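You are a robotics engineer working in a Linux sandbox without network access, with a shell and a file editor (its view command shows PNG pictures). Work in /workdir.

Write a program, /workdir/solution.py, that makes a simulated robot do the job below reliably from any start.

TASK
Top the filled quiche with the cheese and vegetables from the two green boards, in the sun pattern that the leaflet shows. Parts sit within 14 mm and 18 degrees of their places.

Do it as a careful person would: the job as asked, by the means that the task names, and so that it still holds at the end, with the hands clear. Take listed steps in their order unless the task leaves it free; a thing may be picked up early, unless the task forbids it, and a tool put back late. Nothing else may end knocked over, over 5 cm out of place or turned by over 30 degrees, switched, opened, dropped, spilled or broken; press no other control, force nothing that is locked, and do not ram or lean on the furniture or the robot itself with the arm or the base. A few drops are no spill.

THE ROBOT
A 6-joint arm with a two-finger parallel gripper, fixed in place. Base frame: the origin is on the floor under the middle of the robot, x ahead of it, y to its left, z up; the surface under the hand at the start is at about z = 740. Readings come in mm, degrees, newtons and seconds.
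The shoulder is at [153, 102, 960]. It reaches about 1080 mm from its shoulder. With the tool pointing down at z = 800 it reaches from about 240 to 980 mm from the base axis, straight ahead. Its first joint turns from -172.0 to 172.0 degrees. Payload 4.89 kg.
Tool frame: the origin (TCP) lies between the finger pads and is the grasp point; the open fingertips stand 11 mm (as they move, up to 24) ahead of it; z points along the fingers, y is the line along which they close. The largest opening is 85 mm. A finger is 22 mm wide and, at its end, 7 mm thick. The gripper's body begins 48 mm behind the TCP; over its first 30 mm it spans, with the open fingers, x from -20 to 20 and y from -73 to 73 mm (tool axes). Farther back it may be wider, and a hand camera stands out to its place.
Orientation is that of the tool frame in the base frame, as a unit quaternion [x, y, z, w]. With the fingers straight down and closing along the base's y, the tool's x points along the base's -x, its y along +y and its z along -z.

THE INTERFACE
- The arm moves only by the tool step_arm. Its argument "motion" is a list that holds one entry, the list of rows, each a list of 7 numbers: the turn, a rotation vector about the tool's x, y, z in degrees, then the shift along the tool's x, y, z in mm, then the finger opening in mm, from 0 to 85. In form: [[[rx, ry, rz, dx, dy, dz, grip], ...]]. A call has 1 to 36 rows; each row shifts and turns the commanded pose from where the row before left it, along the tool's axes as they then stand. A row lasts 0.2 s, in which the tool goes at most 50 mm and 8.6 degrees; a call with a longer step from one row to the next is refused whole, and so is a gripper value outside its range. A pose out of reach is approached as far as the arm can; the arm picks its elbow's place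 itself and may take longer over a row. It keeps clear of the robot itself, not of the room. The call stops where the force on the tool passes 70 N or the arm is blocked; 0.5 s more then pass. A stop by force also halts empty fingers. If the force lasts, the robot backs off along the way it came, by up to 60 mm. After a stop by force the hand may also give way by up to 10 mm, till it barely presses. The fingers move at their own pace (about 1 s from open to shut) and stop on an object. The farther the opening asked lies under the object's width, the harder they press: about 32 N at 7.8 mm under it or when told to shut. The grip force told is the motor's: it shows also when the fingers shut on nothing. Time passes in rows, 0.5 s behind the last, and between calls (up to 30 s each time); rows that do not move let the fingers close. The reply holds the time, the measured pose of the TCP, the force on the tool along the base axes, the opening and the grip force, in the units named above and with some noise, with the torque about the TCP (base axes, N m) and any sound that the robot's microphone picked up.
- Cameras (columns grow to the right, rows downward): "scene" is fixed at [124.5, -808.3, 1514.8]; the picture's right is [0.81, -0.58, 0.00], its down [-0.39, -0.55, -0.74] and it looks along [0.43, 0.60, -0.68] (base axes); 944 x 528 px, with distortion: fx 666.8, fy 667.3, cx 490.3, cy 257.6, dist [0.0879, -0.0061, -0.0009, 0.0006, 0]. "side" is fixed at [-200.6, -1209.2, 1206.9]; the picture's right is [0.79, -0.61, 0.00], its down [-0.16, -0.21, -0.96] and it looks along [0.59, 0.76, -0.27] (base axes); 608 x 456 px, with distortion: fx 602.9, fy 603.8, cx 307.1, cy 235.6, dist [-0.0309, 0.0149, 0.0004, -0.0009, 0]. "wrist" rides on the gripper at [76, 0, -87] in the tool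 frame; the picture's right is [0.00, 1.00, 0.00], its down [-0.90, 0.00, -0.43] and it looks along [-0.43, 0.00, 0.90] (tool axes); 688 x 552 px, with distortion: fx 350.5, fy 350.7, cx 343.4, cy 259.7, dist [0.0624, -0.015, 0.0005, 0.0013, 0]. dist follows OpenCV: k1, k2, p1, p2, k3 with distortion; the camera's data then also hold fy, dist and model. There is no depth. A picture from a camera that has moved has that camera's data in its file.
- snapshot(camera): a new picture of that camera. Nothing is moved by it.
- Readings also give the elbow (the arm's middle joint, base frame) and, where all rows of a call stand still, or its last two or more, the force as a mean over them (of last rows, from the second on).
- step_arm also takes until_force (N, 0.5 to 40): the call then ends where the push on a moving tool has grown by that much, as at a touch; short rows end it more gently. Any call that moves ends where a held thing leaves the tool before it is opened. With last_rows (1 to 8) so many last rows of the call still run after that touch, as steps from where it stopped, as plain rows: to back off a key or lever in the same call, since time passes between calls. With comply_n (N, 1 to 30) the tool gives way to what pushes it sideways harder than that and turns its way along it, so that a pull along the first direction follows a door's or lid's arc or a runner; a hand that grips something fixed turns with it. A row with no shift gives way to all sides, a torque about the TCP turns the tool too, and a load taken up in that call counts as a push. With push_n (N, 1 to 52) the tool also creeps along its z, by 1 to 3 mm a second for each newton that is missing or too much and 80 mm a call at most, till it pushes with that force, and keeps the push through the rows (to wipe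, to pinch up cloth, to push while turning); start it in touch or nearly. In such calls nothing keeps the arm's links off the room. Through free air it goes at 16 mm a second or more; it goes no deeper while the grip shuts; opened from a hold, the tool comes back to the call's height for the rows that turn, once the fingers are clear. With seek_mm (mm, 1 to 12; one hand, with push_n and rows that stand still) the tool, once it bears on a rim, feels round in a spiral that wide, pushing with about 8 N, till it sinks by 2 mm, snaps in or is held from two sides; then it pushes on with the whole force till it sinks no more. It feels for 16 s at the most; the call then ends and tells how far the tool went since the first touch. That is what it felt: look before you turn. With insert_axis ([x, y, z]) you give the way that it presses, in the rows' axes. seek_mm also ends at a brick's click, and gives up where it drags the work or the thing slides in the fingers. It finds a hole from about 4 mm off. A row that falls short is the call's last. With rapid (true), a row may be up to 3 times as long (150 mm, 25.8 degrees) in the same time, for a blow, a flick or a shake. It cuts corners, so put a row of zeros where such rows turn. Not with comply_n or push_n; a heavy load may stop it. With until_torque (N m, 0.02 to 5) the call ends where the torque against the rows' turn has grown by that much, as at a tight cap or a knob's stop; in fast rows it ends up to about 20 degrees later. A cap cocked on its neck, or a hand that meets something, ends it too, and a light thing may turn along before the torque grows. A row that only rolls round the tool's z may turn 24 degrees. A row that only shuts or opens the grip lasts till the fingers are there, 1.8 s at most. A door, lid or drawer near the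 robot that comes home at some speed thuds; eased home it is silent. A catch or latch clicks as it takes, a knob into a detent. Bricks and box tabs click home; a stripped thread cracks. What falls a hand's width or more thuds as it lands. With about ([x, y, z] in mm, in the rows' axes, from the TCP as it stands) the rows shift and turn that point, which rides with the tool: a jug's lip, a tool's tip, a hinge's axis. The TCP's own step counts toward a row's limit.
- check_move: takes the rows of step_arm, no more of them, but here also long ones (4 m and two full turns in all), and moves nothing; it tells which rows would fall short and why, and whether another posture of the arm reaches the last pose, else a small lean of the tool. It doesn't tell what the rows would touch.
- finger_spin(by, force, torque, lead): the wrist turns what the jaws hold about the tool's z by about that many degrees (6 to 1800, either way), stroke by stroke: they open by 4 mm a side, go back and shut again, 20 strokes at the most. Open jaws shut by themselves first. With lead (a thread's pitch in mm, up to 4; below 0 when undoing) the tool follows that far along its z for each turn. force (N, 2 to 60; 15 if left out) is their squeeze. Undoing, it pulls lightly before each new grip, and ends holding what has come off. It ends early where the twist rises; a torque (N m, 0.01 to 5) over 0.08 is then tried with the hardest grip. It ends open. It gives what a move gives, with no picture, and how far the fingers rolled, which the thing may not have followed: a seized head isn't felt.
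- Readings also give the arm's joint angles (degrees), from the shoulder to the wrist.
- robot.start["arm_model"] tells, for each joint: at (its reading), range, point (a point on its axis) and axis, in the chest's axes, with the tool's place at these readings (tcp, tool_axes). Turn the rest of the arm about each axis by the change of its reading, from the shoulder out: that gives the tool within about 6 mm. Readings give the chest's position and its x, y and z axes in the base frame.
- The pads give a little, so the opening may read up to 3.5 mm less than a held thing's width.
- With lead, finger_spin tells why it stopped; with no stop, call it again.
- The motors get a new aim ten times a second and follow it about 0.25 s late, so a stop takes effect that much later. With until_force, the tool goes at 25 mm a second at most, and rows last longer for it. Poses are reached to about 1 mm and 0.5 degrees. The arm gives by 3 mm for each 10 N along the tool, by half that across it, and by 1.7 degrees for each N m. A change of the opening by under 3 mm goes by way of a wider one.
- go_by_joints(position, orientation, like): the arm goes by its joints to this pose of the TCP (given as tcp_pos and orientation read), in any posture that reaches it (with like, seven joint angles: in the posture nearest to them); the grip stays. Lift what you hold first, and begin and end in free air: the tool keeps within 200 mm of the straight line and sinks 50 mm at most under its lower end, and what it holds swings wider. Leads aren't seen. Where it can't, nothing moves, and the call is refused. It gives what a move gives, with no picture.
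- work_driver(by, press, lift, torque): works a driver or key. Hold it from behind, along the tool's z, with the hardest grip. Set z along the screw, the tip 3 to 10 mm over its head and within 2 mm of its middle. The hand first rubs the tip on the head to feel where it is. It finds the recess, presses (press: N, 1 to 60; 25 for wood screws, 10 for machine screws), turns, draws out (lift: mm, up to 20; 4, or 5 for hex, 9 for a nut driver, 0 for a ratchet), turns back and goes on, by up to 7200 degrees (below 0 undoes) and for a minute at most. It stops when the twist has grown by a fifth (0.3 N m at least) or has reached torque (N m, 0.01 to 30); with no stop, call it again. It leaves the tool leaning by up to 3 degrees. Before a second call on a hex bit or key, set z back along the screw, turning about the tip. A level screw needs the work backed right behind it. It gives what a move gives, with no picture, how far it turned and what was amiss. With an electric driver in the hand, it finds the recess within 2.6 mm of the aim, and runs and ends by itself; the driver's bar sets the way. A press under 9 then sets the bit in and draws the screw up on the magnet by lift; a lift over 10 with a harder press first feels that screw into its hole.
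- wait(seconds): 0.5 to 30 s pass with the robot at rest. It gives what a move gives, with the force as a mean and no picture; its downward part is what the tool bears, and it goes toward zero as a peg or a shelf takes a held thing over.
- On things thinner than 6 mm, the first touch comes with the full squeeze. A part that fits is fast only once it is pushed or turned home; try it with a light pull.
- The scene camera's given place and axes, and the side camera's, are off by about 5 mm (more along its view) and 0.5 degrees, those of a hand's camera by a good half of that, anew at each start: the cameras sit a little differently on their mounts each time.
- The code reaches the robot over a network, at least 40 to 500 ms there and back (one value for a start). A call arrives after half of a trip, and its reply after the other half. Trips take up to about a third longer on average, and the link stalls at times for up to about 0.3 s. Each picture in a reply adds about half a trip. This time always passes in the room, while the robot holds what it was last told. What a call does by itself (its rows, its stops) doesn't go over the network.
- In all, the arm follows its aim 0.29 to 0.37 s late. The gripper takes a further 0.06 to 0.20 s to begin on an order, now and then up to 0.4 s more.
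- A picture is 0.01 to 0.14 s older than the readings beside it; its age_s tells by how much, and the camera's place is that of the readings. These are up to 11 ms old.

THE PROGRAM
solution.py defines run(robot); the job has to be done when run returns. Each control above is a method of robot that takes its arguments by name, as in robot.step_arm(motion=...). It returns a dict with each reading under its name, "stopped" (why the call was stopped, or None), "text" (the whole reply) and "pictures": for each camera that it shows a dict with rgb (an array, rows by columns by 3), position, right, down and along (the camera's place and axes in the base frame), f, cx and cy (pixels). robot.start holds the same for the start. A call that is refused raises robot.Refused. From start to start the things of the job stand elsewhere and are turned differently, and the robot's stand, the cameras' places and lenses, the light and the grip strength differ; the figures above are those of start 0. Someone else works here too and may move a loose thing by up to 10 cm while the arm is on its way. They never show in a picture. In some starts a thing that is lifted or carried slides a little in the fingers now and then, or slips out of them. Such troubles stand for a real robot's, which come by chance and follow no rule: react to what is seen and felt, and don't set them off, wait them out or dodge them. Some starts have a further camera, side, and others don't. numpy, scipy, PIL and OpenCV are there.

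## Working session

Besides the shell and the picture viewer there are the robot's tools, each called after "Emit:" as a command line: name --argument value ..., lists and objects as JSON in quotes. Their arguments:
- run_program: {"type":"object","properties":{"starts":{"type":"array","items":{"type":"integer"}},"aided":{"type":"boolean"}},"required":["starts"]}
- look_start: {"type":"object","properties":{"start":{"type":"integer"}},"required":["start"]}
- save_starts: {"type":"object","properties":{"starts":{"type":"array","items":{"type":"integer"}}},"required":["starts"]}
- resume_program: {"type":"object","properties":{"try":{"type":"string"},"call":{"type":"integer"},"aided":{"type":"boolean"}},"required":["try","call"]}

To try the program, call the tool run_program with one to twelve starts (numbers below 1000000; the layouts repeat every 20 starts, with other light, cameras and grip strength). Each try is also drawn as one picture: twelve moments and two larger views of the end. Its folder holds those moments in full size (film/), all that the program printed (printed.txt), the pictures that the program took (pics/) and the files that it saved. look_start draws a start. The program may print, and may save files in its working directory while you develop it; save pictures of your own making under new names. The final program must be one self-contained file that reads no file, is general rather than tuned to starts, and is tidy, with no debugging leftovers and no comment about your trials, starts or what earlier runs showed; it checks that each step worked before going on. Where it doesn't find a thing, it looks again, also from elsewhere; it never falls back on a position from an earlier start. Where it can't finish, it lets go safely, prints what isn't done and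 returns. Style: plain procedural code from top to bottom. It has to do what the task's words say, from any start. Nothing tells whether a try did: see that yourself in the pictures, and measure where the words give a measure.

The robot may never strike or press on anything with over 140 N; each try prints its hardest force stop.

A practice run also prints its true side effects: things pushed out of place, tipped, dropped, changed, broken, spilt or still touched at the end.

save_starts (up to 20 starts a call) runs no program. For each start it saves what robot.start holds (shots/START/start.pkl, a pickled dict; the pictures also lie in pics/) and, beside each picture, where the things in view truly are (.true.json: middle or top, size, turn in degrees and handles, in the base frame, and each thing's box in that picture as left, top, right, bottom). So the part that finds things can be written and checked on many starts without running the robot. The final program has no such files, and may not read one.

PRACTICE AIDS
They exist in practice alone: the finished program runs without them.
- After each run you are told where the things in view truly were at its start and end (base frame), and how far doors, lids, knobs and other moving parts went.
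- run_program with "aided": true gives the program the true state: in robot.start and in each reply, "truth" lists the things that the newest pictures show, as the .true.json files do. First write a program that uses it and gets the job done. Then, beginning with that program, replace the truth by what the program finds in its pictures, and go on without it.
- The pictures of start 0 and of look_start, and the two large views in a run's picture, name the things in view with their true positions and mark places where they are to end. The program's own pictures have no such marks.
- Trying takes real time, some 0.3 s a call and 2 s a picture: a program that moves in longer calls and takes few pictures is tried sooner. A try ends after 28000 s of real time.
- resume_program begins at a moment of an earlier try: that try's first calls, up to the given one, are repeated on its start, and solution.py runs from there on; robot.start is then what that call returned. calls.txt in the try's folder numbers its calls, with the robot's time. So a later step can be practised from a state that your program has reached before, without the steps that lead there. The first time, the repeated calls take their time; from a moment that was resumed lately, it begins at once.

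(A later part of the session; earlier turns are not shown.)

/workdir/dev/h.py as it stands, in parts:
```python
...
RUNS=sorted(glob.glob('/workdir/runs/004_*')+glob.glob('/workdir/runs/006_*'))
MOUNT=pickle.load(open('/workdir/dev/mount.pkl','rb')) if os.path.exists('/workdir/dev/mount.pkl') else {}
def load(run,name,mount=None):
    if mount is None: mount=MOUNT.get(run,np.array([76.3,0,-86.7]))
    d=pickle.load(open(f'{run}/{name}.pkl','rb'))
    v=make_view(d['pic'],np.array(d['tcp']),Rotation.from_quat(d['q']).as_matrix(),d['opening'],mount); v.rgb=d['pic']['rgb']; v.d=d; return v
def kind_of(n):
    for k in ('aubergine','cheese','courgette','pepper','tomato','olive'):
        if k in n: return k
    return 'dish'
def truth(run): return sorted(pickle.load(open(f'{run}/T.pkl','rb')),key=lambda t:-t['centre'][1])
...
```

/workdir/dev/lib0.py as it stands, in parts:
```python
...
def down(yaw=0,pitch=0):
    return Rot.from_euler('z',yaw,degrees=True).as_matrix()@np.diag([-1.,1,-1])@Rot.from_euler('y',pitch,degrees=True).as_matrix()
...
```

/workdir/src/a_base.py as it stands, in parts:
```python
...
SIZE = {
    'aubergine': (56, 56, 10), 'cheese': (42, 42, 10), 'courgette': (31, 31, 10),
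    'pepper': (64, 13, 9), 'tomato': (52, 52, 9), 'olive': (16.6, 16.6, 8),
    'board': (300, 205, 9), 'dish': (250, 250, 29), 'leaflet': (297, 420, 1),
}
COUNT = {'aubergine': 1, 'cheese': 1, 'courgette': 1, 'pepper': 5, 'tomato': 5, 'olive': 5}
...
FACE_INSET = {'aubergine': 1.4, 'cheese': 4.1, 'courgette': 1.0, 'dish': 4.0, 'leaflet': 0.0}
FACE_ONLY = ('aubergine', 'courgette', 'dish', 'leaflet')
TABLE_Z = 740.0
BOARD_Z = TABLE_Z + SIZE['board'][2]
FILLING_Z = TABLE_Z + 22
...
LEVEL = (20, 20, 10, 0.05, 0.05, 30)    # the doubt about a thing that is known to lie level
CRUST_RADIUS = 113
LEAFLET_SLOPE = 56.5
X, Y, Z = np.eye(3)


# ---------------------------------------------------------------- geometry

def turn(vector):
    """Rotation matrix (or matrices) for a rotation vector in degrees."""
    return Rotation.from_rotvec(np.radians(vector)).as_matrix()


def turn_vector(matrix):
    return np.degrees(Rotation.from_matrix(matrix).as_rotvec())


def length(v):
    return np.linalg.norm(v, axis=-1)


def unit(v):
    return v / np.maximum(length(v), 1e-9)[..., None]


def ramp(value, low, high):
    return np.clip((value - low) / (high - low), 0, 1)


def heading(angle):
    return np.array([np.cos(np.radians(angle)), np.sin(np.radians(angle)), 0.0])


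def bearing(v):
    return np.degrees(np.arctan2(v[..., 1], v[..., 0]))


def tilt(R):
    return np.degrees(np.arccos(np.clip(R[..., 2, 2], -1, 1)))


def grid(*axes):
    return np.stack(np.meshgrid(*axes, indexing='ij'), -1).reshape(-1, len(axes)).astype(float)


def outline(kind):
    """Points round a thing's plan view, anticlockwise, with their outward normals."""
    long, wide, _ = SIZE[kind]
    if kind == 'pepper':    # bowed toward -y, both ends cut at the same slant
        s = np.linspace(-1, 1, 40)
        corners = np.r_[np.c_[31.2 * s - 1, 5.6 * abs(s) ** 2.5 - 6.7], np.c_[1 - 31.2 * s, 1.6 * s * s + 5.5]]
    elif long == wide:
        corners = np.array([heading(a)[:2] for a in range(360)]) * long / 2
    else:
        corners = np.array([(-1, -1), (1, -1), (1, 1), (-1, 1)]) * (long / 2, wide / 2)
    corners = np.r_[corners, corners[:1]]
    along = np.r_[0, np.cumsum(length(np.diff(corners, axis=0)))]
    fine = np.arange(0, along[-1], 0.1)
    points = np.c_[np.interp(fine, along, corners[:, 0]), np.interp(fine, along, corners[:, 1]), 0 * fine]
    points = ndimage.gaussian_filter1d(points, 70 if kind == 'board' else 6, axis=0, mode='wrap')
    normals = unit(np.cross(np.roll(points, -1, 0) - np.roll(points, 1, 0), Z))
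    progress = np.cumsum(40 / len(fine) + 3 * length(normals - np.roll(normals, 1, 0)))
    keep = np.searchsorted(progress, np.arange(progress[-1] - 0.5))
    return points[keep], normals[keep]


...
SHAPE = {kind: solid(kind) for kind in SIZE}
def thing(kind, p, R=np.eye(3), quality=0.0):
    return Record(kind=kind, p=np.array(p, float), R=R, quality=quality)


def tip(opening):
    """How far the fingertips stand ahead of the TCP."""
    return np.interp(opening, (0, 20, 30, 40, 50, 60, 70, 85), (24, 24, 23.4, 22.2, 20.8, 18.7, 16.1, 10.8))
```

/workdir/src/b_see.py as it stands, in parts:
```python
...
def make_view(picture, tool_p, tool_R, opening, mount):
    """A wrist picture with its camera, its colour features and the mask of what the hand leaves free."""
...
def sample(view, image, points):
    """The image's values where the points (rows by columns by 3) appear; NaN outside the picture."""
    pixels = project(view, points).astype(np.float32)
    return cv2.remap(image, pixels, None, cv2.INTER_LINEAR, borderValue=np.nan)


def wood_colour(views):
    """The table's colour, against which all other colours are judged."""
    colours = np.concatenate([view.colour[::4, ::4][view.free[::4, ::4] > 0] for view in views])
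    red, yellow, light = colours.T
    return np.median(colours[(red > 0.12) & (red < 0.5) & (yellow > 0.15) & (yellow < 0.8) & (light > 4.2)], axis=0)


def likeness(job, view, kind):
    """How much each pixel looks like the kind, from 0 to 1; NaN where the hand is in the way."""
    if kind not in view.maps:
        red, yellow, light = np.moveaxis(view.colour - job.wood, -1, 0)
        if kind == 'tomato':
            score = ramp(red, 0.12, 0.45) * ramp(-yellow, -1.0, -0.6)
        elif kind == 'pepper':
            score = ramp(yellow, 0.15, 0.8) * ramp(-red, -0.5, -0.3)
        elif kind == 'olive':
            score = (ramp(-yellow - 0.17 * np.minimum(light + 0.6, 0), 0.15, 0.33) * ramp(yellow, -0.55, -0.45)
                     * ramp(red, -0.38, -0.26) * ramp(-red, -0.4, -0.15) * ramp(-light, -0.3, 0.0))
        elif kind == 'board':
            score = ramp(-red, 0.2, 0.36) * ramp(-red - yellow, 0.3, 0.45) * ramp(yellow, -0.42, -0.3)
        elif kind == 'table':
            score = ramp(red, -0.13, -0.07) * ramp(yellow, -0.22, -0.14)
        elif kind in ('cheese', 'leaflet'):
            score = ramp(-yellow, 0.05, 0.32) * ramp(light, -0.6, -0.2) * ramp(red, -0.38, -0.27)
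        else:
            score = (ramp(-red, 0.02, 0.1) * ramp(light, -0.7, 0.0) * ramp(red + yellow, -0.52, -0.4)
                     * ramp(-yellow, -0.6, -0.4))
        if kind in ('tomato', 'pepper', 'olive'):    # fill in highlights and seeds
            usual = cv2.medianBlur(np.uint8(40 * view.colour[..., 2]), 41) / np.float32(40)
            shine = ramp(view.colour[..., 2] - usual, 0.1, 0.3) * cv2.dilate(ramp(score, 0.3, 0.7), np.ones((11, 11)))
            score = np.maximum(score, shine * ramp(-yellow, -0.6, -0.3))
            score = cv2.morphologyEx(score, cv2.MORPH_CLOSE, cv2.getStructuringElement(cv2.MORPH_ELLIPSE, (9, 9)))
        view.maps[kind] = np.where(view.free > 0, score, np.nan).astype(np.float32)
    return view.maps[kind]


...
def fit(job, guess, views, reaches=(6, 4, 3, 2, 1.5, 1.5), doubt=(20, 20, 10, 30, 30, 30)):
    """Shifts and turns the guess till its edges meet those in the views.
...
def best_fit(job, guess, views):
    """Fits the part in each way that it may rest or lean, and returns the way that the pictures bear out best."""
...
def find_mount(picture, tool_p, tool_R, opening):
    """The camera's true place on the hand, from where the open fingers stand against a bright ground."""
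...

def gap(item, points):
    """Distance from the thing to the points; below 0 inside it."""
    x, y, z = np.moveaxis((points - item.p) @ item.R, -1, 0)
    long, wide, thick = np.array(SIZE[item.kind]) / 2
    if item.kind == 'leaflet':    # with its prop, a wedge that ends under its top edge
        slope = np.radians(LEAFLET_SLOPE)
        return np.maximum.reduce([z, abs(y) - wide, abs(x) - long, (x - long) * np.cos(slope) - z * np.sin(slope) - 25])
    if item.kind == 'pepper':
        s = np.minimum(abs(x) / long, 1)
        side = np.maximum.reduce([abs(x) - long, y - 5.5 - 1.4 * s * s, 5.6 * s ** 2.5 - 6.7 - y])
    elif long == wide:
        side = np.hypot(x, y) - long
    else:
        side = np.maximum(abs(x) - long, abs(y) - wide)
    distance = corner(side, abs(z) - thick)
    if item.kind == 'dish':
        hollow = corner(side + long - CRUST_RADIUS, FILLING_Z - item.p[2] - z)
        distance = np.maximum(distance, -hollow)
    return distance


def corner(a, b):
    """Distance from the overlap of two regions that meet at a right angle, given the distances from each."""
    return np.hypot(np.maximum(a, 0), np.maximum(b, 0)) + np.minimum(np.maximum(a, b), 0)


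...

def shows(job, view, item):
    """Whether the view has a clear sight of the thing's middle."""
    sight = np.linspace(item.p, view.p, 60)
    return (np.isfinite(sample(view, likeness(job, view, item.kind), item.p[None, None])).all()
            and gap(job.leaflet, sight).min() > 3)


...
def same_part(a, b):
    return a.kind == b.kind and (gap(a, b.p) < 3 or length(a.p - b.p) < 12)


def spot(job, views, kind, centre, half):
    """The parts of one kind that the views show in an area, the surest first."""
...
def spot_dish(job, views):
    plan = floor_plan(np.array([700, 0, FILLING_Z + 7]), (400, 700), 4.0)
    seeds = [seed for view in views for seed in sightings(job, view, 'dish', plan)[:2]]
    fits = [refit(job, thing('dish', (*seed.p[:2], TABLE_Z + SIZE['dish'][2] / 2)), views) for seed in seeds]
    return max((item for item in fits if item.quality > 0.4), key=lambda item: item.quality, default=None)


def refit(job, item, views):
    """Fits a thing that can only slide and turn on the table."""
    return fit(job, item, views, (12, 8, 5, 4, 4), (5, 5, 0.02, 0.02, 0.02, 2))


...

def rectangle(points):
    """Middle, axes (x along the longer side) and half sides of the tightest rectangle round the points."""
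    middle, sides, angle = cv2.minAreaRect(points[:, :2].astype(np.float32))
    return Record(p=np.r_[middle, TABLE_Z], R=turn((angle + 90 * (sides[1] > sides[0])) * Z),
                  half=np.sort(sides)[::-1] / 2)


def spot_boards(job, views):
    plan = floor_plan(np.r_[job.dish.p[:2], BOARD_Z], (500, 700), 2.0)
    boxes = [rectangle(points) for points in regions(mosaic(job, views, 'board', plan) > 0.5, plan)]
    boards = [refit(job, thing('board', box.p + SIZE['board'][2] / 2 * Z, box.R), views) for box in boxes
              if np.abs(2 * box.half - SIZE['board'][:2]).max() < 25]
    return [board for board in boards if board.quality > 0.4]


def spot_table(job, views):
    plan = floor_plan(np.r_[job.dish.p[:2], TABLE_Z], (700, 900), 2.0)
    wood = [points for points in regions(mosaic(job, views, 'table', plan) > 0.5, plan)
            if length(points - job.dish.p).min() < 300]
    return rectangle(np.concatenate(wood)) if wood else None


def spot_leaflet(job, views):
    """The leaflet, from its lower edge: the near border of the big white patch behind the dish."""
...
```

View /workdir/v/m.png

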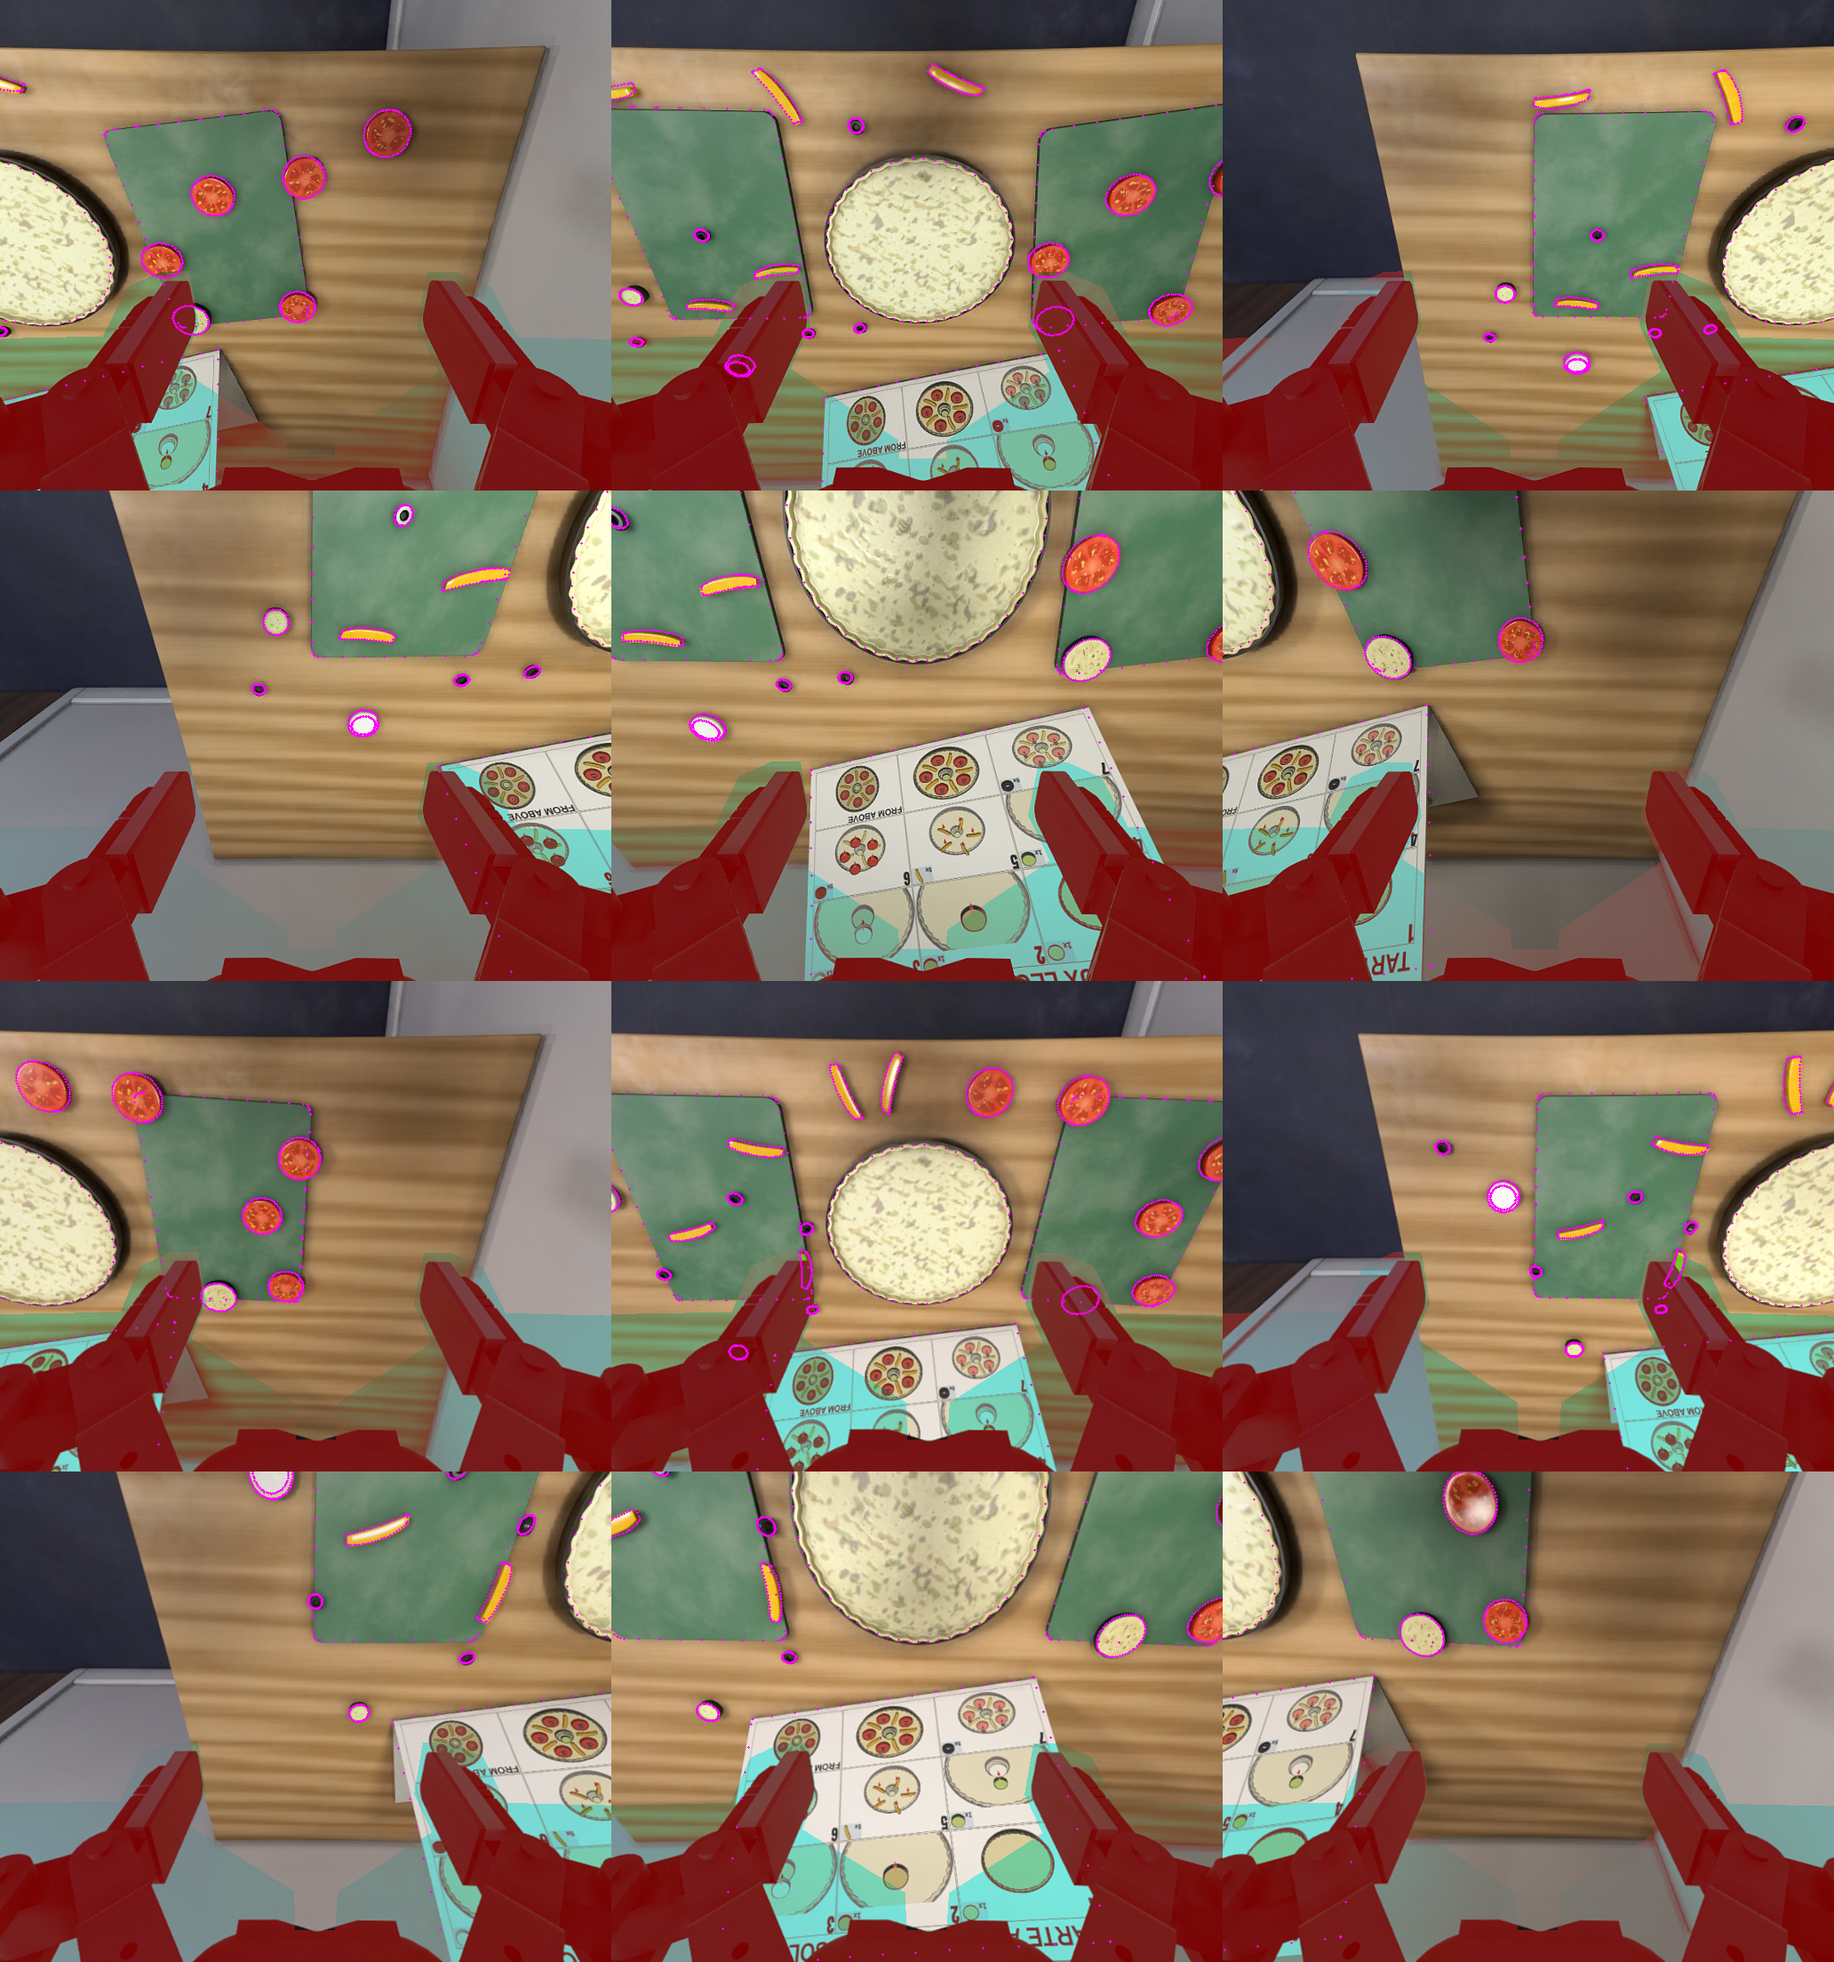

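```bash
cd /workdir; python - <<'E'
s=open('src/b_see.py').read()
s=s.replace("if kind in ('tomato', 'pepper', 'olive'):    # fill in highlights and seeds","if kind in ('tomato', 'pepper'):    # a highlight next to the colour belongs to it")
s=s.replace("            score = cv2.morphologyEx(","        if kind in ('tomato', 'pepper', 'olive'):\n            score = cv2.morphologyEx(")
s=s.replace('''def gap(item, points):
    """Distance from the thing to the points; below 0 inside it."""''','''def gap(item, points, upward=1.0):
    """Distance from the thing to the points, below 0 inside it. Height over its face counts upward-fold."""''')
s=s.replace("corner(side, abs(z) - thick)","corner(side, upward * (abs(z) - thick))").replace("FILLING_Z - item.p[2] - z)","upward * (FILLING_Z - item.p[2] - z))")
s=s.replace('''def rectangle(points):
    """Middle, axes (x along the longer side) and half sides of the tightest rectangle round the points."""
    middle, sides, angle = cv2.minAreaRect(points[:, :2].astype(np.float32))
    return Record(p=np.r_[middle, TABLE_Z], R=turn((angle + 90 * (sides[1] > sides[0])) * Z),
                  half=np.sort(sides)[::-1] / 2)''','''def rectangle(points):
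    """Middle, axes (x away from the robot) and half sides of the tightest rectangle round the points."""
    middle, _, angle = cv2.minAreaRect(points[:, :2].astype(np.float32))
    R = turn(((angle + 45) % 90 - 45) * Z)
    return Record(p=np.r_[middle, TABLE_Z], R=R, half=np.ptp(points @ R, axis=0)[:2] / 2)''')
s=s.replace('''    boards = [refit(job, thing('board', box.p + SIZE['board'][2] / 2 * Z, box.R), views) for box in boxes
              if np.abs(2 * box.half - SIZE['board'][:2]).max() < 25]
    return [board for board in boards if board.quality > 0.4]''','''    guesses = [thing('board', box.p + SIZE['board'][2] / 2 * Z, box.R @ turn(90 * box.half.argmax() * Z))
               for box in boxes if np.abs(2 * np.sort(box.half)[::-1] - SIZE['board'][:2]).max() < 25]
    return [refit(job, guess, views) for guess in guesses]''')
s=s.replace('''def shows(job, view, item):
    """Whether the view has a clear sight of the thing's middle."""
    sight = np.linspace(item.p, view.p, 60)
    return (np.isfinite(sample(view, likeness(job, view, item.kind), item.p[None, None])).all()
            and gap(job.leaflet, sight).min() > 3)''','''def in_sight(job, eyes, point):
    """Whether neither the leaflet nor the dish stands between the eyes and the point."""
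    lines = point + 4 * Z + np.multiply.outer(np.linspace(0, 1, 50) ** 2, eyes - point)
    return (gap(job.leaflet, lines).min(0) > 3) & (gap(job.dish, lines).min(0) > 0)


def shows(job, view, item):
    """Whether the view has a clear sight of the thing's middle."""
    pixel = sample(view, likeness(job, view, item.kind), item.p[None, None])
    return np.isfinite(pixel).all() and in_sight(job, view.p, item.p)''')
open('src/b_see.py','w').write(s)
s=open('src/a_base.py').read()
s=s.replace("np.cumsum(40 / len(fine) + 3 *","np.cumsum(max(40 / len(fine), 0.008) + 3 *")
s=s.replace("X, Y, Z = np.eye(3)\n","""X, Y, Z = np.eye(3)

# The arm: where its first two axes meet, how far it stretches from there, and the tool pointing down.
SHOULDER = np.array([60.0, 0.0, 960.0])
STRETCH = 812
DOWN = np.diag([-1.0, 1.0, -1.0])
# Balls (x, y, z, radius in the tool frame) that enclose the gripper's body, its camera and the flange.
BODY = np.array([(0, 0, -80, 40), (0, 50, -62, 27), (0, -50, -62, 27), (0, 0, -120, 45), (0, 0, -160, 45),
                 (0, 0, -200, 48), (0, 0, -245, 52), (0, 0, -280, 48), (85, 0, -100, 26), (55, 0, -120, 25),
                 (-38, 0, -106, 28)], float)
SQUEEZE = 6     # how far under a part's width the fingers are told to shut
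RELEASE = 6     # how far over it they open to let go
HOVER = 30      # how far over a grip the hand stops to look
""")
open('src/a_base.py','w').write(s)
E
cat > src/c_plan.py <<'E'
# ---------------------------------------------------------------- room for the hand

def leaning(yaw, lean, toward):
    """Tool axes turned by yaw, with the fingers swung by lean from straight down toward a bearing."""
    return turn(lean * heading(toward - 90)) @ turn(yaw * Z) @ DOWN


def posture(p, R):
    """The arm for tool poses: its first and last joint, the wrist's two housings, and whether it gets there."""
    wrist = p - 242 * R[..., 2]
    radius = length((wrist - SHOULDER)[..., :2])
    first = np.radians(bearing(wrist - SHOULDER)) - np.arcsin(134 / np.maximum(radius, 135))
    across = np.stack([-np.sin(first), np.cos(first), 0 * first], -1)
    ahead = unit(np.cross(R[..., 2], across))
    housings = np.stack([wrist - 110 * ahead, wrist - 100 * ahead - 134 * across], -2)
    last = np.degrees(np.arctan2((ahead * R[..., 1]).sum(-1), -(ahead * R[..., 0]).sum(-1)))
    spare = np.minimum.reduce([STRETCH - length(housings[..., 1, :] - SHOULDER), radius - 310, 170 - abs(last)])
    return Record(first=np.degrees(first), last=last, housings=housings, spare=spare)


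def finger_points(opening):
    """Points on both fingers and their links in the tool frame, for one opening or for an array of them."""
    pad = np.r_[grid((-11, -5.5, 0, 5.5, 11), (0, 7.5), (0,)), grid((-11, 0, 11), (0, 7.5), (-7, -15, -25, -37))]
    links = [(x, 9.5 + 0.55 * (back - 7), -back) for x in (-8, 8) for back in (8, 16, 26, 38)]
    points = np.r_[pad, links, grid((-19, 19), (0, 30), (-48,))]
    points = points + np.stack([0 * opening, opening / 2, tip(opening)], -1)[..., None, :]
    return np.concatenate([points, points * (1, -1, 1)], -2)


def room_gap(job, points, parts, upward=1.0):
    """Distance from the points to the table, the walls behind and left of it, and all that stands on it."""
    walls = (job.table.half - ((points - job.table.p) @ job.table.R)[..., :2]).min(-1)
    distance = np.minimum(upward * (points[..., 2] - TABLE_Z), walls)
    for item in [job.dish, job.leaflet] + job.boards + parts:
        near = length(points - item.p) < length(np.array(SIZE[item.kind])) / 2 + 100
        distance[near] = np.minimum(distance[near], gap(item, points[near], upward))
    return distance


def placed(p, R, points):
    """Points given in the tool frame, for each of the tool poses."""
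    return points @ np.swapaxes(R, -1, -2) + p[..., None, :]


def body_gap(job, p, R):
    body = room_gap(job, placed(p, R, BODY[:, :3]), []) - BODY[:, 3]
    return np.minimum(body.min(-1), room_gap(job, posture(p, R).housings, []).min(-1) - 62)


def way_out(R):
    """The direction nearest to straight up in which the fingers slide off a part."""
    return unit(Z - R[..., 2:, 1] * R[..., 1])


def posture_cost(p, R):
    """Low for an upright hand well within reach, endless for a pose that the arm can't take."""
    arm, lean = posture(p, R), tilt(-R)
    slope = np.degrees(np.arcsin(np.minimum(abs(R[..., 2, 1]), 1)))
    fine = (arm.spare > 2) & (posture(p + HOVER * way_out(R), R).spare > 2) & (lean < 62) & (slope < 40)
    return np.where(fine, (lean / 22) ** 2 + (slope / 15) ** 2 + abs(arm.last) / 400, np.inf)


def crowding_cost(job, p, R, width, opening, parts):
    """Low where the fingers have room, both shut and on their way in or out, endless where they have none."""
    wide = placed(p, R, finger_points(opening))
    points = np.concatenate([placed(p, R, finger_points(width - 2)), wide, wide + 10 * way_out(R)[:, None]], 1)
    fingers, body = room_gap(job, points, parts, 2.5).min(1), body_gap(job, p, R)
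    cost = 0.6 * np.maximum(3.5 - fingers, 0) ** 2 + 0.15 * np.maximum(20 - body, 0)
    return np.where((fingers > -1.5) & (body > 5), cost, np.inf)


# ---------------------------------------------------------------- choosing a grip and a place

def pinches(kind):
    """Lines along which a part can be pinched: middle, direction, width, the face that a pad meets, and a cost."""
    long, _, thick = SIZE[kind]
    if kind != 'pepper':
        face = grid((-3, 0, 3), np.linspace(-0.45, 0.45, 9) * thick)
        return [(np.zeros(3), heading(a), long, face, 0) for a in range(0, 180, 15)]
    side = grid((-7, 0, 7), np.linspace(-4, 4, 9))
    lines = [(np.array([x, 0.004 * x * x - 0.5, 0]), heading(90 + 0.4 * x), 12.5 - 0.003 * x * x, side, abs(x) / 6)
             for x in (0, -8, 8, -16, 16, -23, 23)]
    return lines + [(np.zeros(3), Z, thick, grid(np.linspace(-5, 5, 9), (-7, 0, 7)), 2),
                    (3 * Y, X, long, grid((-3, 0, 3), np.linspace(-4, 4, 9)), 2)]


def grips(kind):
    """Tool poses in the part's frame that pinch it, with a cost for how little of it the pads cover."""
    found = []
    offsets = grid((-8, -4, 0, 4, 8), (0.2, 1.2, 2.2, 3.2, 4.2, 5.5, 7))    # of the pinch from the pad's tip
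    for middle, line, width, face, cost in pinches(kind):
        approach = -Z if line[2] == 0 else -X
        for closing in (line, -line):
            for pitch in range(-180, 180, 10):
                R = np.c_[np.cross(closing, approach), closing, approach] @ turn(pitch * Y)
                on_pad = (np.c_[face[:, 0], 0 * face[:, 0], face[:, 1]] @ turn(pitch * Y))[:, ::2]
                across, inward = offsets[:, :1] + on_pad[:, 0], offsets[:, 1:] - on_pad[:, 1]
                cover = (ramp(11 - abs(across), -0.5, 0.5) * ramp(inward, -0.5, 0.5)).mean(1)
                for (aside, depth), share in zip(offsets[cover > 0.35], cover[cover > 0.35]):
                    found.append((middle - R @ (aside, 0, tip(width - 2) - depth), R, width,
                                  cost + 10 * (1 - share) + abs(aside) / 10))
    p, R, width, cost = map(np.array, zip(*found))
    return Record(p=p, R=R, width=width, cost=cost)


GRIPS = {kind: grips(kind) for kind in COUNT}


def goal_set(kind, places):
    """All the poses in which a part may be let go, from (place, way it lies, turns about z, cost)."""
    goals = []
    for point, way, yaws, cost in places:
        for R in [way] + ([way @ turn(180 * X)] if kind != 'pepper' else []):
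            rest = -(SHAPE[kind].points @ R[2]).min()
            goals += [(point + (rest + drop) * Z, turn(yaw * Z) @ R, cost + 0.7 * drop, drop)
                      for yaw in yaws for drop in (0, 2.5, 5)]
    p, R, cost, drop = map(np.array, zip(*goals))
    return Record(p=p, R=R, cost=cost, drop=drop)


def plan_place(job, goals, hold_p, hold_R, width, parts):
    """The best goal for a part that is held with the tool at this pose in the part's frame."""
    p, R = goals.p + goals.R @ hold_p, goals.R @ hold_R
    cost = goals.cost + posture_cost(p, R)
    best = None
    for batch in np.array_split(np.argsort(cost), 1 + len(cost) // 60):
        if cost[batch[0]] >= (best.cost if best else np.inf):
            break
        widths = np.full(len(batch), width)
        total = cost[batch] + crowding_cost(job, p[batch], R[batch], widths, widths + RELEASE, parts)
        k = batch[total.argmin()]
        if total.min() < (best.cost if best else np.inf):
            best = Record(p=p[k], R=R[k], part_p=goals.p[k] - goals.drop[k] * Z, part_R=goals.R[k],
                          drop=goals.drop[k], cost=total.min())
    return best


def plan_transfer(job, part, goals, parts):
    """The best pair of a grip on the part and a goal for it, among the other parts; None if there is none."""
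    options = GRIPS[part.kind]
    p, R = part.p + options.p @ part.R.T, part.R @ options.R
    # The least that the goal will cost, which depends on how far the hand has to lean there.
    ups, which = np.unique(goals.R[:, 2].round(2), axis=0, return_inverse=True)
    leans = np.degrees(np.arccos(np.clip(-options.R[..., 2] @ ups.T, -1, 1)))
    cheapest = [goals.cost[which.ravel() == k].min() for k in range(len(ups))]
    later = np.where(leans < 62, (leans / 22) ** 2 + cheapest, np.inf).min(1)
    rough = options.cost + posture_cost(p, R) + later
    order = np.argsort(rough)[:np.isfinite(rough).sum()]
    tips = placed(p[order], R[order], finger_points(options.width[order] - 2)[:, [0, 9, 46, 55]])
    order = order[room_gap(job, tips, []).min(1) > 0] if len(order) else order
    picks = []
    for start in range(0, len(order), 200):
        batch = order[start:start + 200]
        if len(picks) > 60 and rough[batch[0]] > sorted(picks)[60][0]:
            break
        for margin, extra in ((18, 0), (12, 0.8), (7, 2.5)):
            width = options.width[batch]
            total = rough[batch] + extra + crowding_cost(job, p[batch], R[batch], width, width + margin, parts)
            picks += [(cost, k, margin) for cost, k in zip(total, batch) if np.isfinite(cost)]
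    best, tried = None, set()
    for cost, k, margin in sorted(picks):
        if best and (cost >= best.cost or len(tried) > 25) or len(tried) > 200:
            break
        if k not in tried:
            tried.add(k)
            place = plan_place(job, goals, options.p[k], options.R[k], options.width[k], parts)
            if place and (not best or cost - later[k] + place.cost < best.cost):
                best = Record(p=p[k], R=R[k], width=options.width[k], opening=options.width[k] + margin,
                              place=place, cost=cost - later[k] + place.cost)
    return best


def plan_path(job, p, R, load):
    """Tool poses from here to the given one: the lowest arc that keeps the hand and its load clear."""
    ends = []
    for end_p, end_R in ((job.p, job.R), (p, R)):
        lean = unit(np.cross(-Z, end_R[:, 2])) * tilt(-end_R)
        arm = posture(end_p, end_R)
        yaw = bearing((turn(-lean) @ end_R @ DOWN)[:, 0])
        ends.append(np.r_[end_p, lean, yaw + 360 * np.round((arm.first - arm.last - yaw) / 360)])
    change = ends[1] - ends[0]
    count = int(max(length(change[:3]) / 12, (length(change[3:6]) + abs(change[6])) / 4)) + 12
    t = np.linspace(0, 1, count)
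    straight = ends[0] + t[:, None] * change
    turns = turn(straight[:, 3:6]) @ turn(straight[:, 6:] * Z) @ DOWN
    arc = np.minimum(1, 6 * np.minimum(t, 1 - t))[:, None]
    hand = np.r_[finger_points(np.float64(job.opening)), finger_points(np.float64(job.grip)), load]
    best, most = None, -np.inf
    for rise, pull in sorted(grid((0, 15, 30, 50, 80, 120, 180, 260), (0, 50, 120, 200)), key=sum):
        points = straight[:, :3] + arc * rise * Z - pull * np.sin(np.pi * t)[:, None] * X
        free = np.minimum(room_gap(job, placed(points, turns, hand), job.parts).min(1), body_gap(job, points, turns))
        wanted = np.minimum(10, np.minimum(free[0] + 40 * t, free[-1] + 40 * (1 - t)) - 1)
        reach = posture(points, turns).spare
        score = min((free - wanted).min(), reach.min() + 3 - min(reach[0], 0))
        if score > most:
            best, most = list(zip(points, turns)), score
        if score >= 0:
            break
    return best if most > -5 else None


def viewpoints(job, point, count):
    """Tool poses with open fingers from which the camera sees the point closely and from different sides."""
    toward = bearing(point - SHOULDER)
    spots = np.array([(40, 80, 85), (40, -80, 85), (0, 0, 70), (70, 0, 80), (10, 70, 115), (10, -70, 115), (0, 0, 130)])
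    turns = np.array([leaning(toward + yaw, lean, toward)
                      for yaw in (0, -45, 45, -90, 90) for lean in (0, 10, 20, 30, 40)])
    R = np.repeat(turns, len(spots), axis=0)
    p = point - (R @ np.tile(spots, (len(turns), 1))[..., None])[..., 0]
    eyes = p + R @ job.mount
    room = np.minimum(body_gap(job, p, R), room_gap(job, placed(p, R, finger_points(np.float64(85))), job.parts).min(1))
    rays = unit(eyes - point)
    slant = np.degrees(np.arccos(rays[:, 2]))
    cost = (posture_cost(p, R) + length(eyes - point) / 25 + np.maximum(slant - 38, 0) / 3
            + abs(posture(p, R).last) / 100 + np.where((room > 18) & in_sight(job, eyes, point), 0, np.inf))
    chosen = []
    for _ in range(count):
        apart = np.degrees(np.arccos(np.clip(rays @ rays[chosen].T, -1, 1))).min(1, initial=90)
        total = cost + np.maximum(45 - apart, 0) / 4
        if np.isfinite(total.min()):
            chosen.append(int(total.argmin()))
            cost[chosen[-1]] = np.inf
    return [(p[k], R[k]) for k in sorted(chosen, key=lambda k: length(p[k] - job.p))]


E
cat > src/d_move.py <<'E'
# ---------------------------------------------------------------- moving

class Trouble(Exception):
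    """A step did not work; the robot looks again and starts that part over."""


def note_readings(job, reply):
    job.p = np.array(reply['tcp_pos'], float)
    job.R = Rotation.from_quat(reply['orientation']).as_matrix()
    job.opening = float(np.clip(reply['opening'], 0, 85))


def follow(job, poses, pace=40, **options):
    """Takes the tool through the poses, at most pace mm a row. Returns why it stopped short, or None."""
    rows, p0, R0 = [], job.p, job.R
    for k, (p, R) in enumerate(poses):
        if k + 1 < len(poses) and length(poses[k + 1][0] - p0) < pace and length(turn_vector(R0.T @ poses[k + 1][1])) < 8:
            continue
        twist = turn_vector(R0.T @ R)
        count = int(max(length(p - p0) / pace, length(twist) / 8.2)) + 1
        for i in range(count):
            shift = (R0 @ turn(twist * i / count)).T @ (p - p0) / count
            rows.append([*map(float, twist / count), *map(float, shift), float(job.grip)])
        p0, R0 = p, R
    for start in range(0, len(rows), 36):
        reply = job.robot.step_arm(motion=[rows[start:start + 36]], **options)
        note_readings(job, reply)
        if reply['stopped']:
            return reply['stopped']
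    return None


def set_grip(job, opening):
    job.grip = min(85.0, max(0.0, float(opening)))
    note_readings(job, job.robot.step_arm(motion=[[[0, 0, 0, 0, 0, 0, job.grip]] * 2]))


def travel(job, p, R, load=np.zeros((0, 3))):
    """Goes to the pose through free air."""
    path = plan_path(job, p, R, load)
    if not path:
        raise Trouble('no free way for the hand')
    stopped = follow(job, path)
    if stopped or length(job.p - p) > 15:
        raise Trouble(f'the move ended early ({stopped})')


def lower(job, p, R, beyond=0.0):
    """Comes down on the pose from above, slowly at the end, and stops at a touch. Returns the height left."""
    up = way_out(R)
    height = max((job.p - p) @ up, 8)
    follow(job, [(p + height * up, R)])
    if not follow(job, [(p + 7 * up, R)], pace=5, until_force=4):
        follow(job, [(p - beyond * up, R)], pace=1.5, until_force=2)
    return (job.p - p) @ up


def back_off(job, height):
    follow(job, [(job.p + height * way_out(job.R), job.R)], pace=10)


def look(job):
    picture = job.robot.snapshot(camera='wrist')['pictures']['wrist']
    return make_view(picture, job.p, job.R, job.opening, job.mount)


E
cat > src/e_job.py <<'E'
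# ---------------------------------------------------------------- looking round

def fly(job, p, R):
    """Goes to a pose high over the table, by way of that height."""
    job.grip = 85.0
    if job.table:
        return travel(job, p, R)
    if follow(job, [(np.r_[job.p[:2], max(job.p[2], p[2])], job.R), (p, R)]):
        raise Trouble('the way over the table is blocked')


def find_dish(job):
    """Finds the quiche from above, and sets the camera's place right against its bright filling."""
    for x, y in ((560, -50), (700, -50), (600, -300), (600, 200)):
        fly(job, np.array([x, y, LOOKOUT_Z]), DOWN)
        view = look(job)
        job.wood = wood_colour([view])
        job.dish = spot_dish(job, [view])
        if job.dish:
            break
    else:
        raise Trouble('the quiche is not to be seen')
    for height in (80, 60, 110):
        over = job.dish.p + (-25, 0, height)
        follow(job, [(np.r_[over[:2], job.p[2]], DOWN), (over, DOWN)])
        mount, error = find_mount(job.robot.snapshot(camera='wrist')['pictures']['wrist'], job.p, job.R, job.opening)
        if error < 0.8 and length(mount - job.mount) < 16:
            job.mount = mount
            return


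def lookouts(job, number):
    """Six tool poses from which the camera covers the table; each round has them a little elsewhere."""
    dx, dy, dz = ((0, 0, 0), (-60, -70, -15), (50, -130, 10))[number % 3]
    poses = []
    for x, y, lean in ((-130, 380, 0), (-130, 0, 0), (-130, -380, 0), (60, -380, 8), (60, 0, 8), (60, 380, 8)):
        p = np.r_[job.dish.p[:2] + (x + dx, y + dy), LOOKOUT_Z + dz]
        R = leaning(0, lean, 0)
        while posture(p, R).spare < 10 and p[0] > 500:
            p[0] -= 10
        poses.append((p, R))
    return poses


def survey(job):
    """Looks over the whole table, and notes where the furniture and the parts are."""
    views = []
    for _ in range(3):
        for p, R in lookouts(job, job.surveys):
            fly(job, p, R)
            views.append(look(job))
        job.surveys += 1
        job.wood = wood_colour(views[1::6])
        move_dish(job, spot_dish(job, views[1::3]) or job.dish, views)
        job.leaflet = spot_leaflet(job, views) or job.leaflet
        job.boards = max(spot_boards(job, views), job.boards, key=len)
        if job.leaflet and len(job.boards) == 2:
            job.table = job.table or spot_table(job, views)
        if job.table:
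            break
    else:
        raise Trouble('the boards and the leaflet are not to be seen')
    job.parts = [part for part in job.parts if slot_of(job, part)]
    for kind in COUNT:
        known = [part for part in job.parts if part.kind == kind]
        if len(known) < COUNT[kind]:
            seen = spot(job, views, kind, job.table.p, job.table.half + 30)
            fresh = [part for part in seen if not any(same_part(part, other) for other in known + job.phantoms)]
            job.parts += fresh[:COUNT[kind] - len(known)]
    print('survey', [(p.kind[:3], p.p.round().tolist(), round(p.quality, 2)) for p in job.parts if not slot_of(job, p)])  # DEV


def move_dish(job, guess, views):
    """Notes the dish's place anew; what lies on it goes along."""
    dish = refit(job, guess, views)
    if dish.quality > 0.35:
        shift = dish.p - job.dish.p
        for part in job.parts:
            if length(shift) > 5 and length((part.p - job.dish.p)[:2]) < CRUST_RADIUS:
                part.p = part.p + shift
        job.dish = dish
    return dish.quality > 0.35


def close_views(job, point, count):
    job.grip = 85.0
    views = []
    for p, R in viewpoints(job, point, count):
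        travel(job, p, R)
        views.append(look(job))
    return views


def examine(job, part, count=3):
    """Looks closely at a part and its neighbours. Returns whether it is there; else it is struck off the list."""
    views = close_views(job, part.p, count)
    others = [other for other in job.parts if other is not part]
    found = best_fit(job, part, views) if views else thing(part.kind, part.p)
    if found.quality < 0.65 or any(same_part(found, other) for other in others):
        seen = [best_fit(job, item, views) for item in spot(job, views, part.kind, part.p, (130, 130))[:4]]
        seen = [item for item in seen + [found] if not any(same_part(item, other) for other in others)]
        found = max(seen, key=lambda item: item.quality - length(item.p - part.p) / 1000, default=thing(part.kind, part.p))
    print('  examine', part.kind, part.p.round(1), '->', found.p.round(1), 'tilt', tilt(found.R).round(), 'yaw', bearing(found.R[:, 0]).round(), 'q', round(found.quality, 2))  # DEV
    if found.quality < 0.42:
        job.parts = others
        return False
    moved = length(found.p - part.p) > 25
    part.p, part.R, part.quality = found.p, found.R, found.quality
    if moved:
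        return examine(job, part, count)
    for other in others:
        if length(other.p - part.p) < 100 and not slot_of(job, other):
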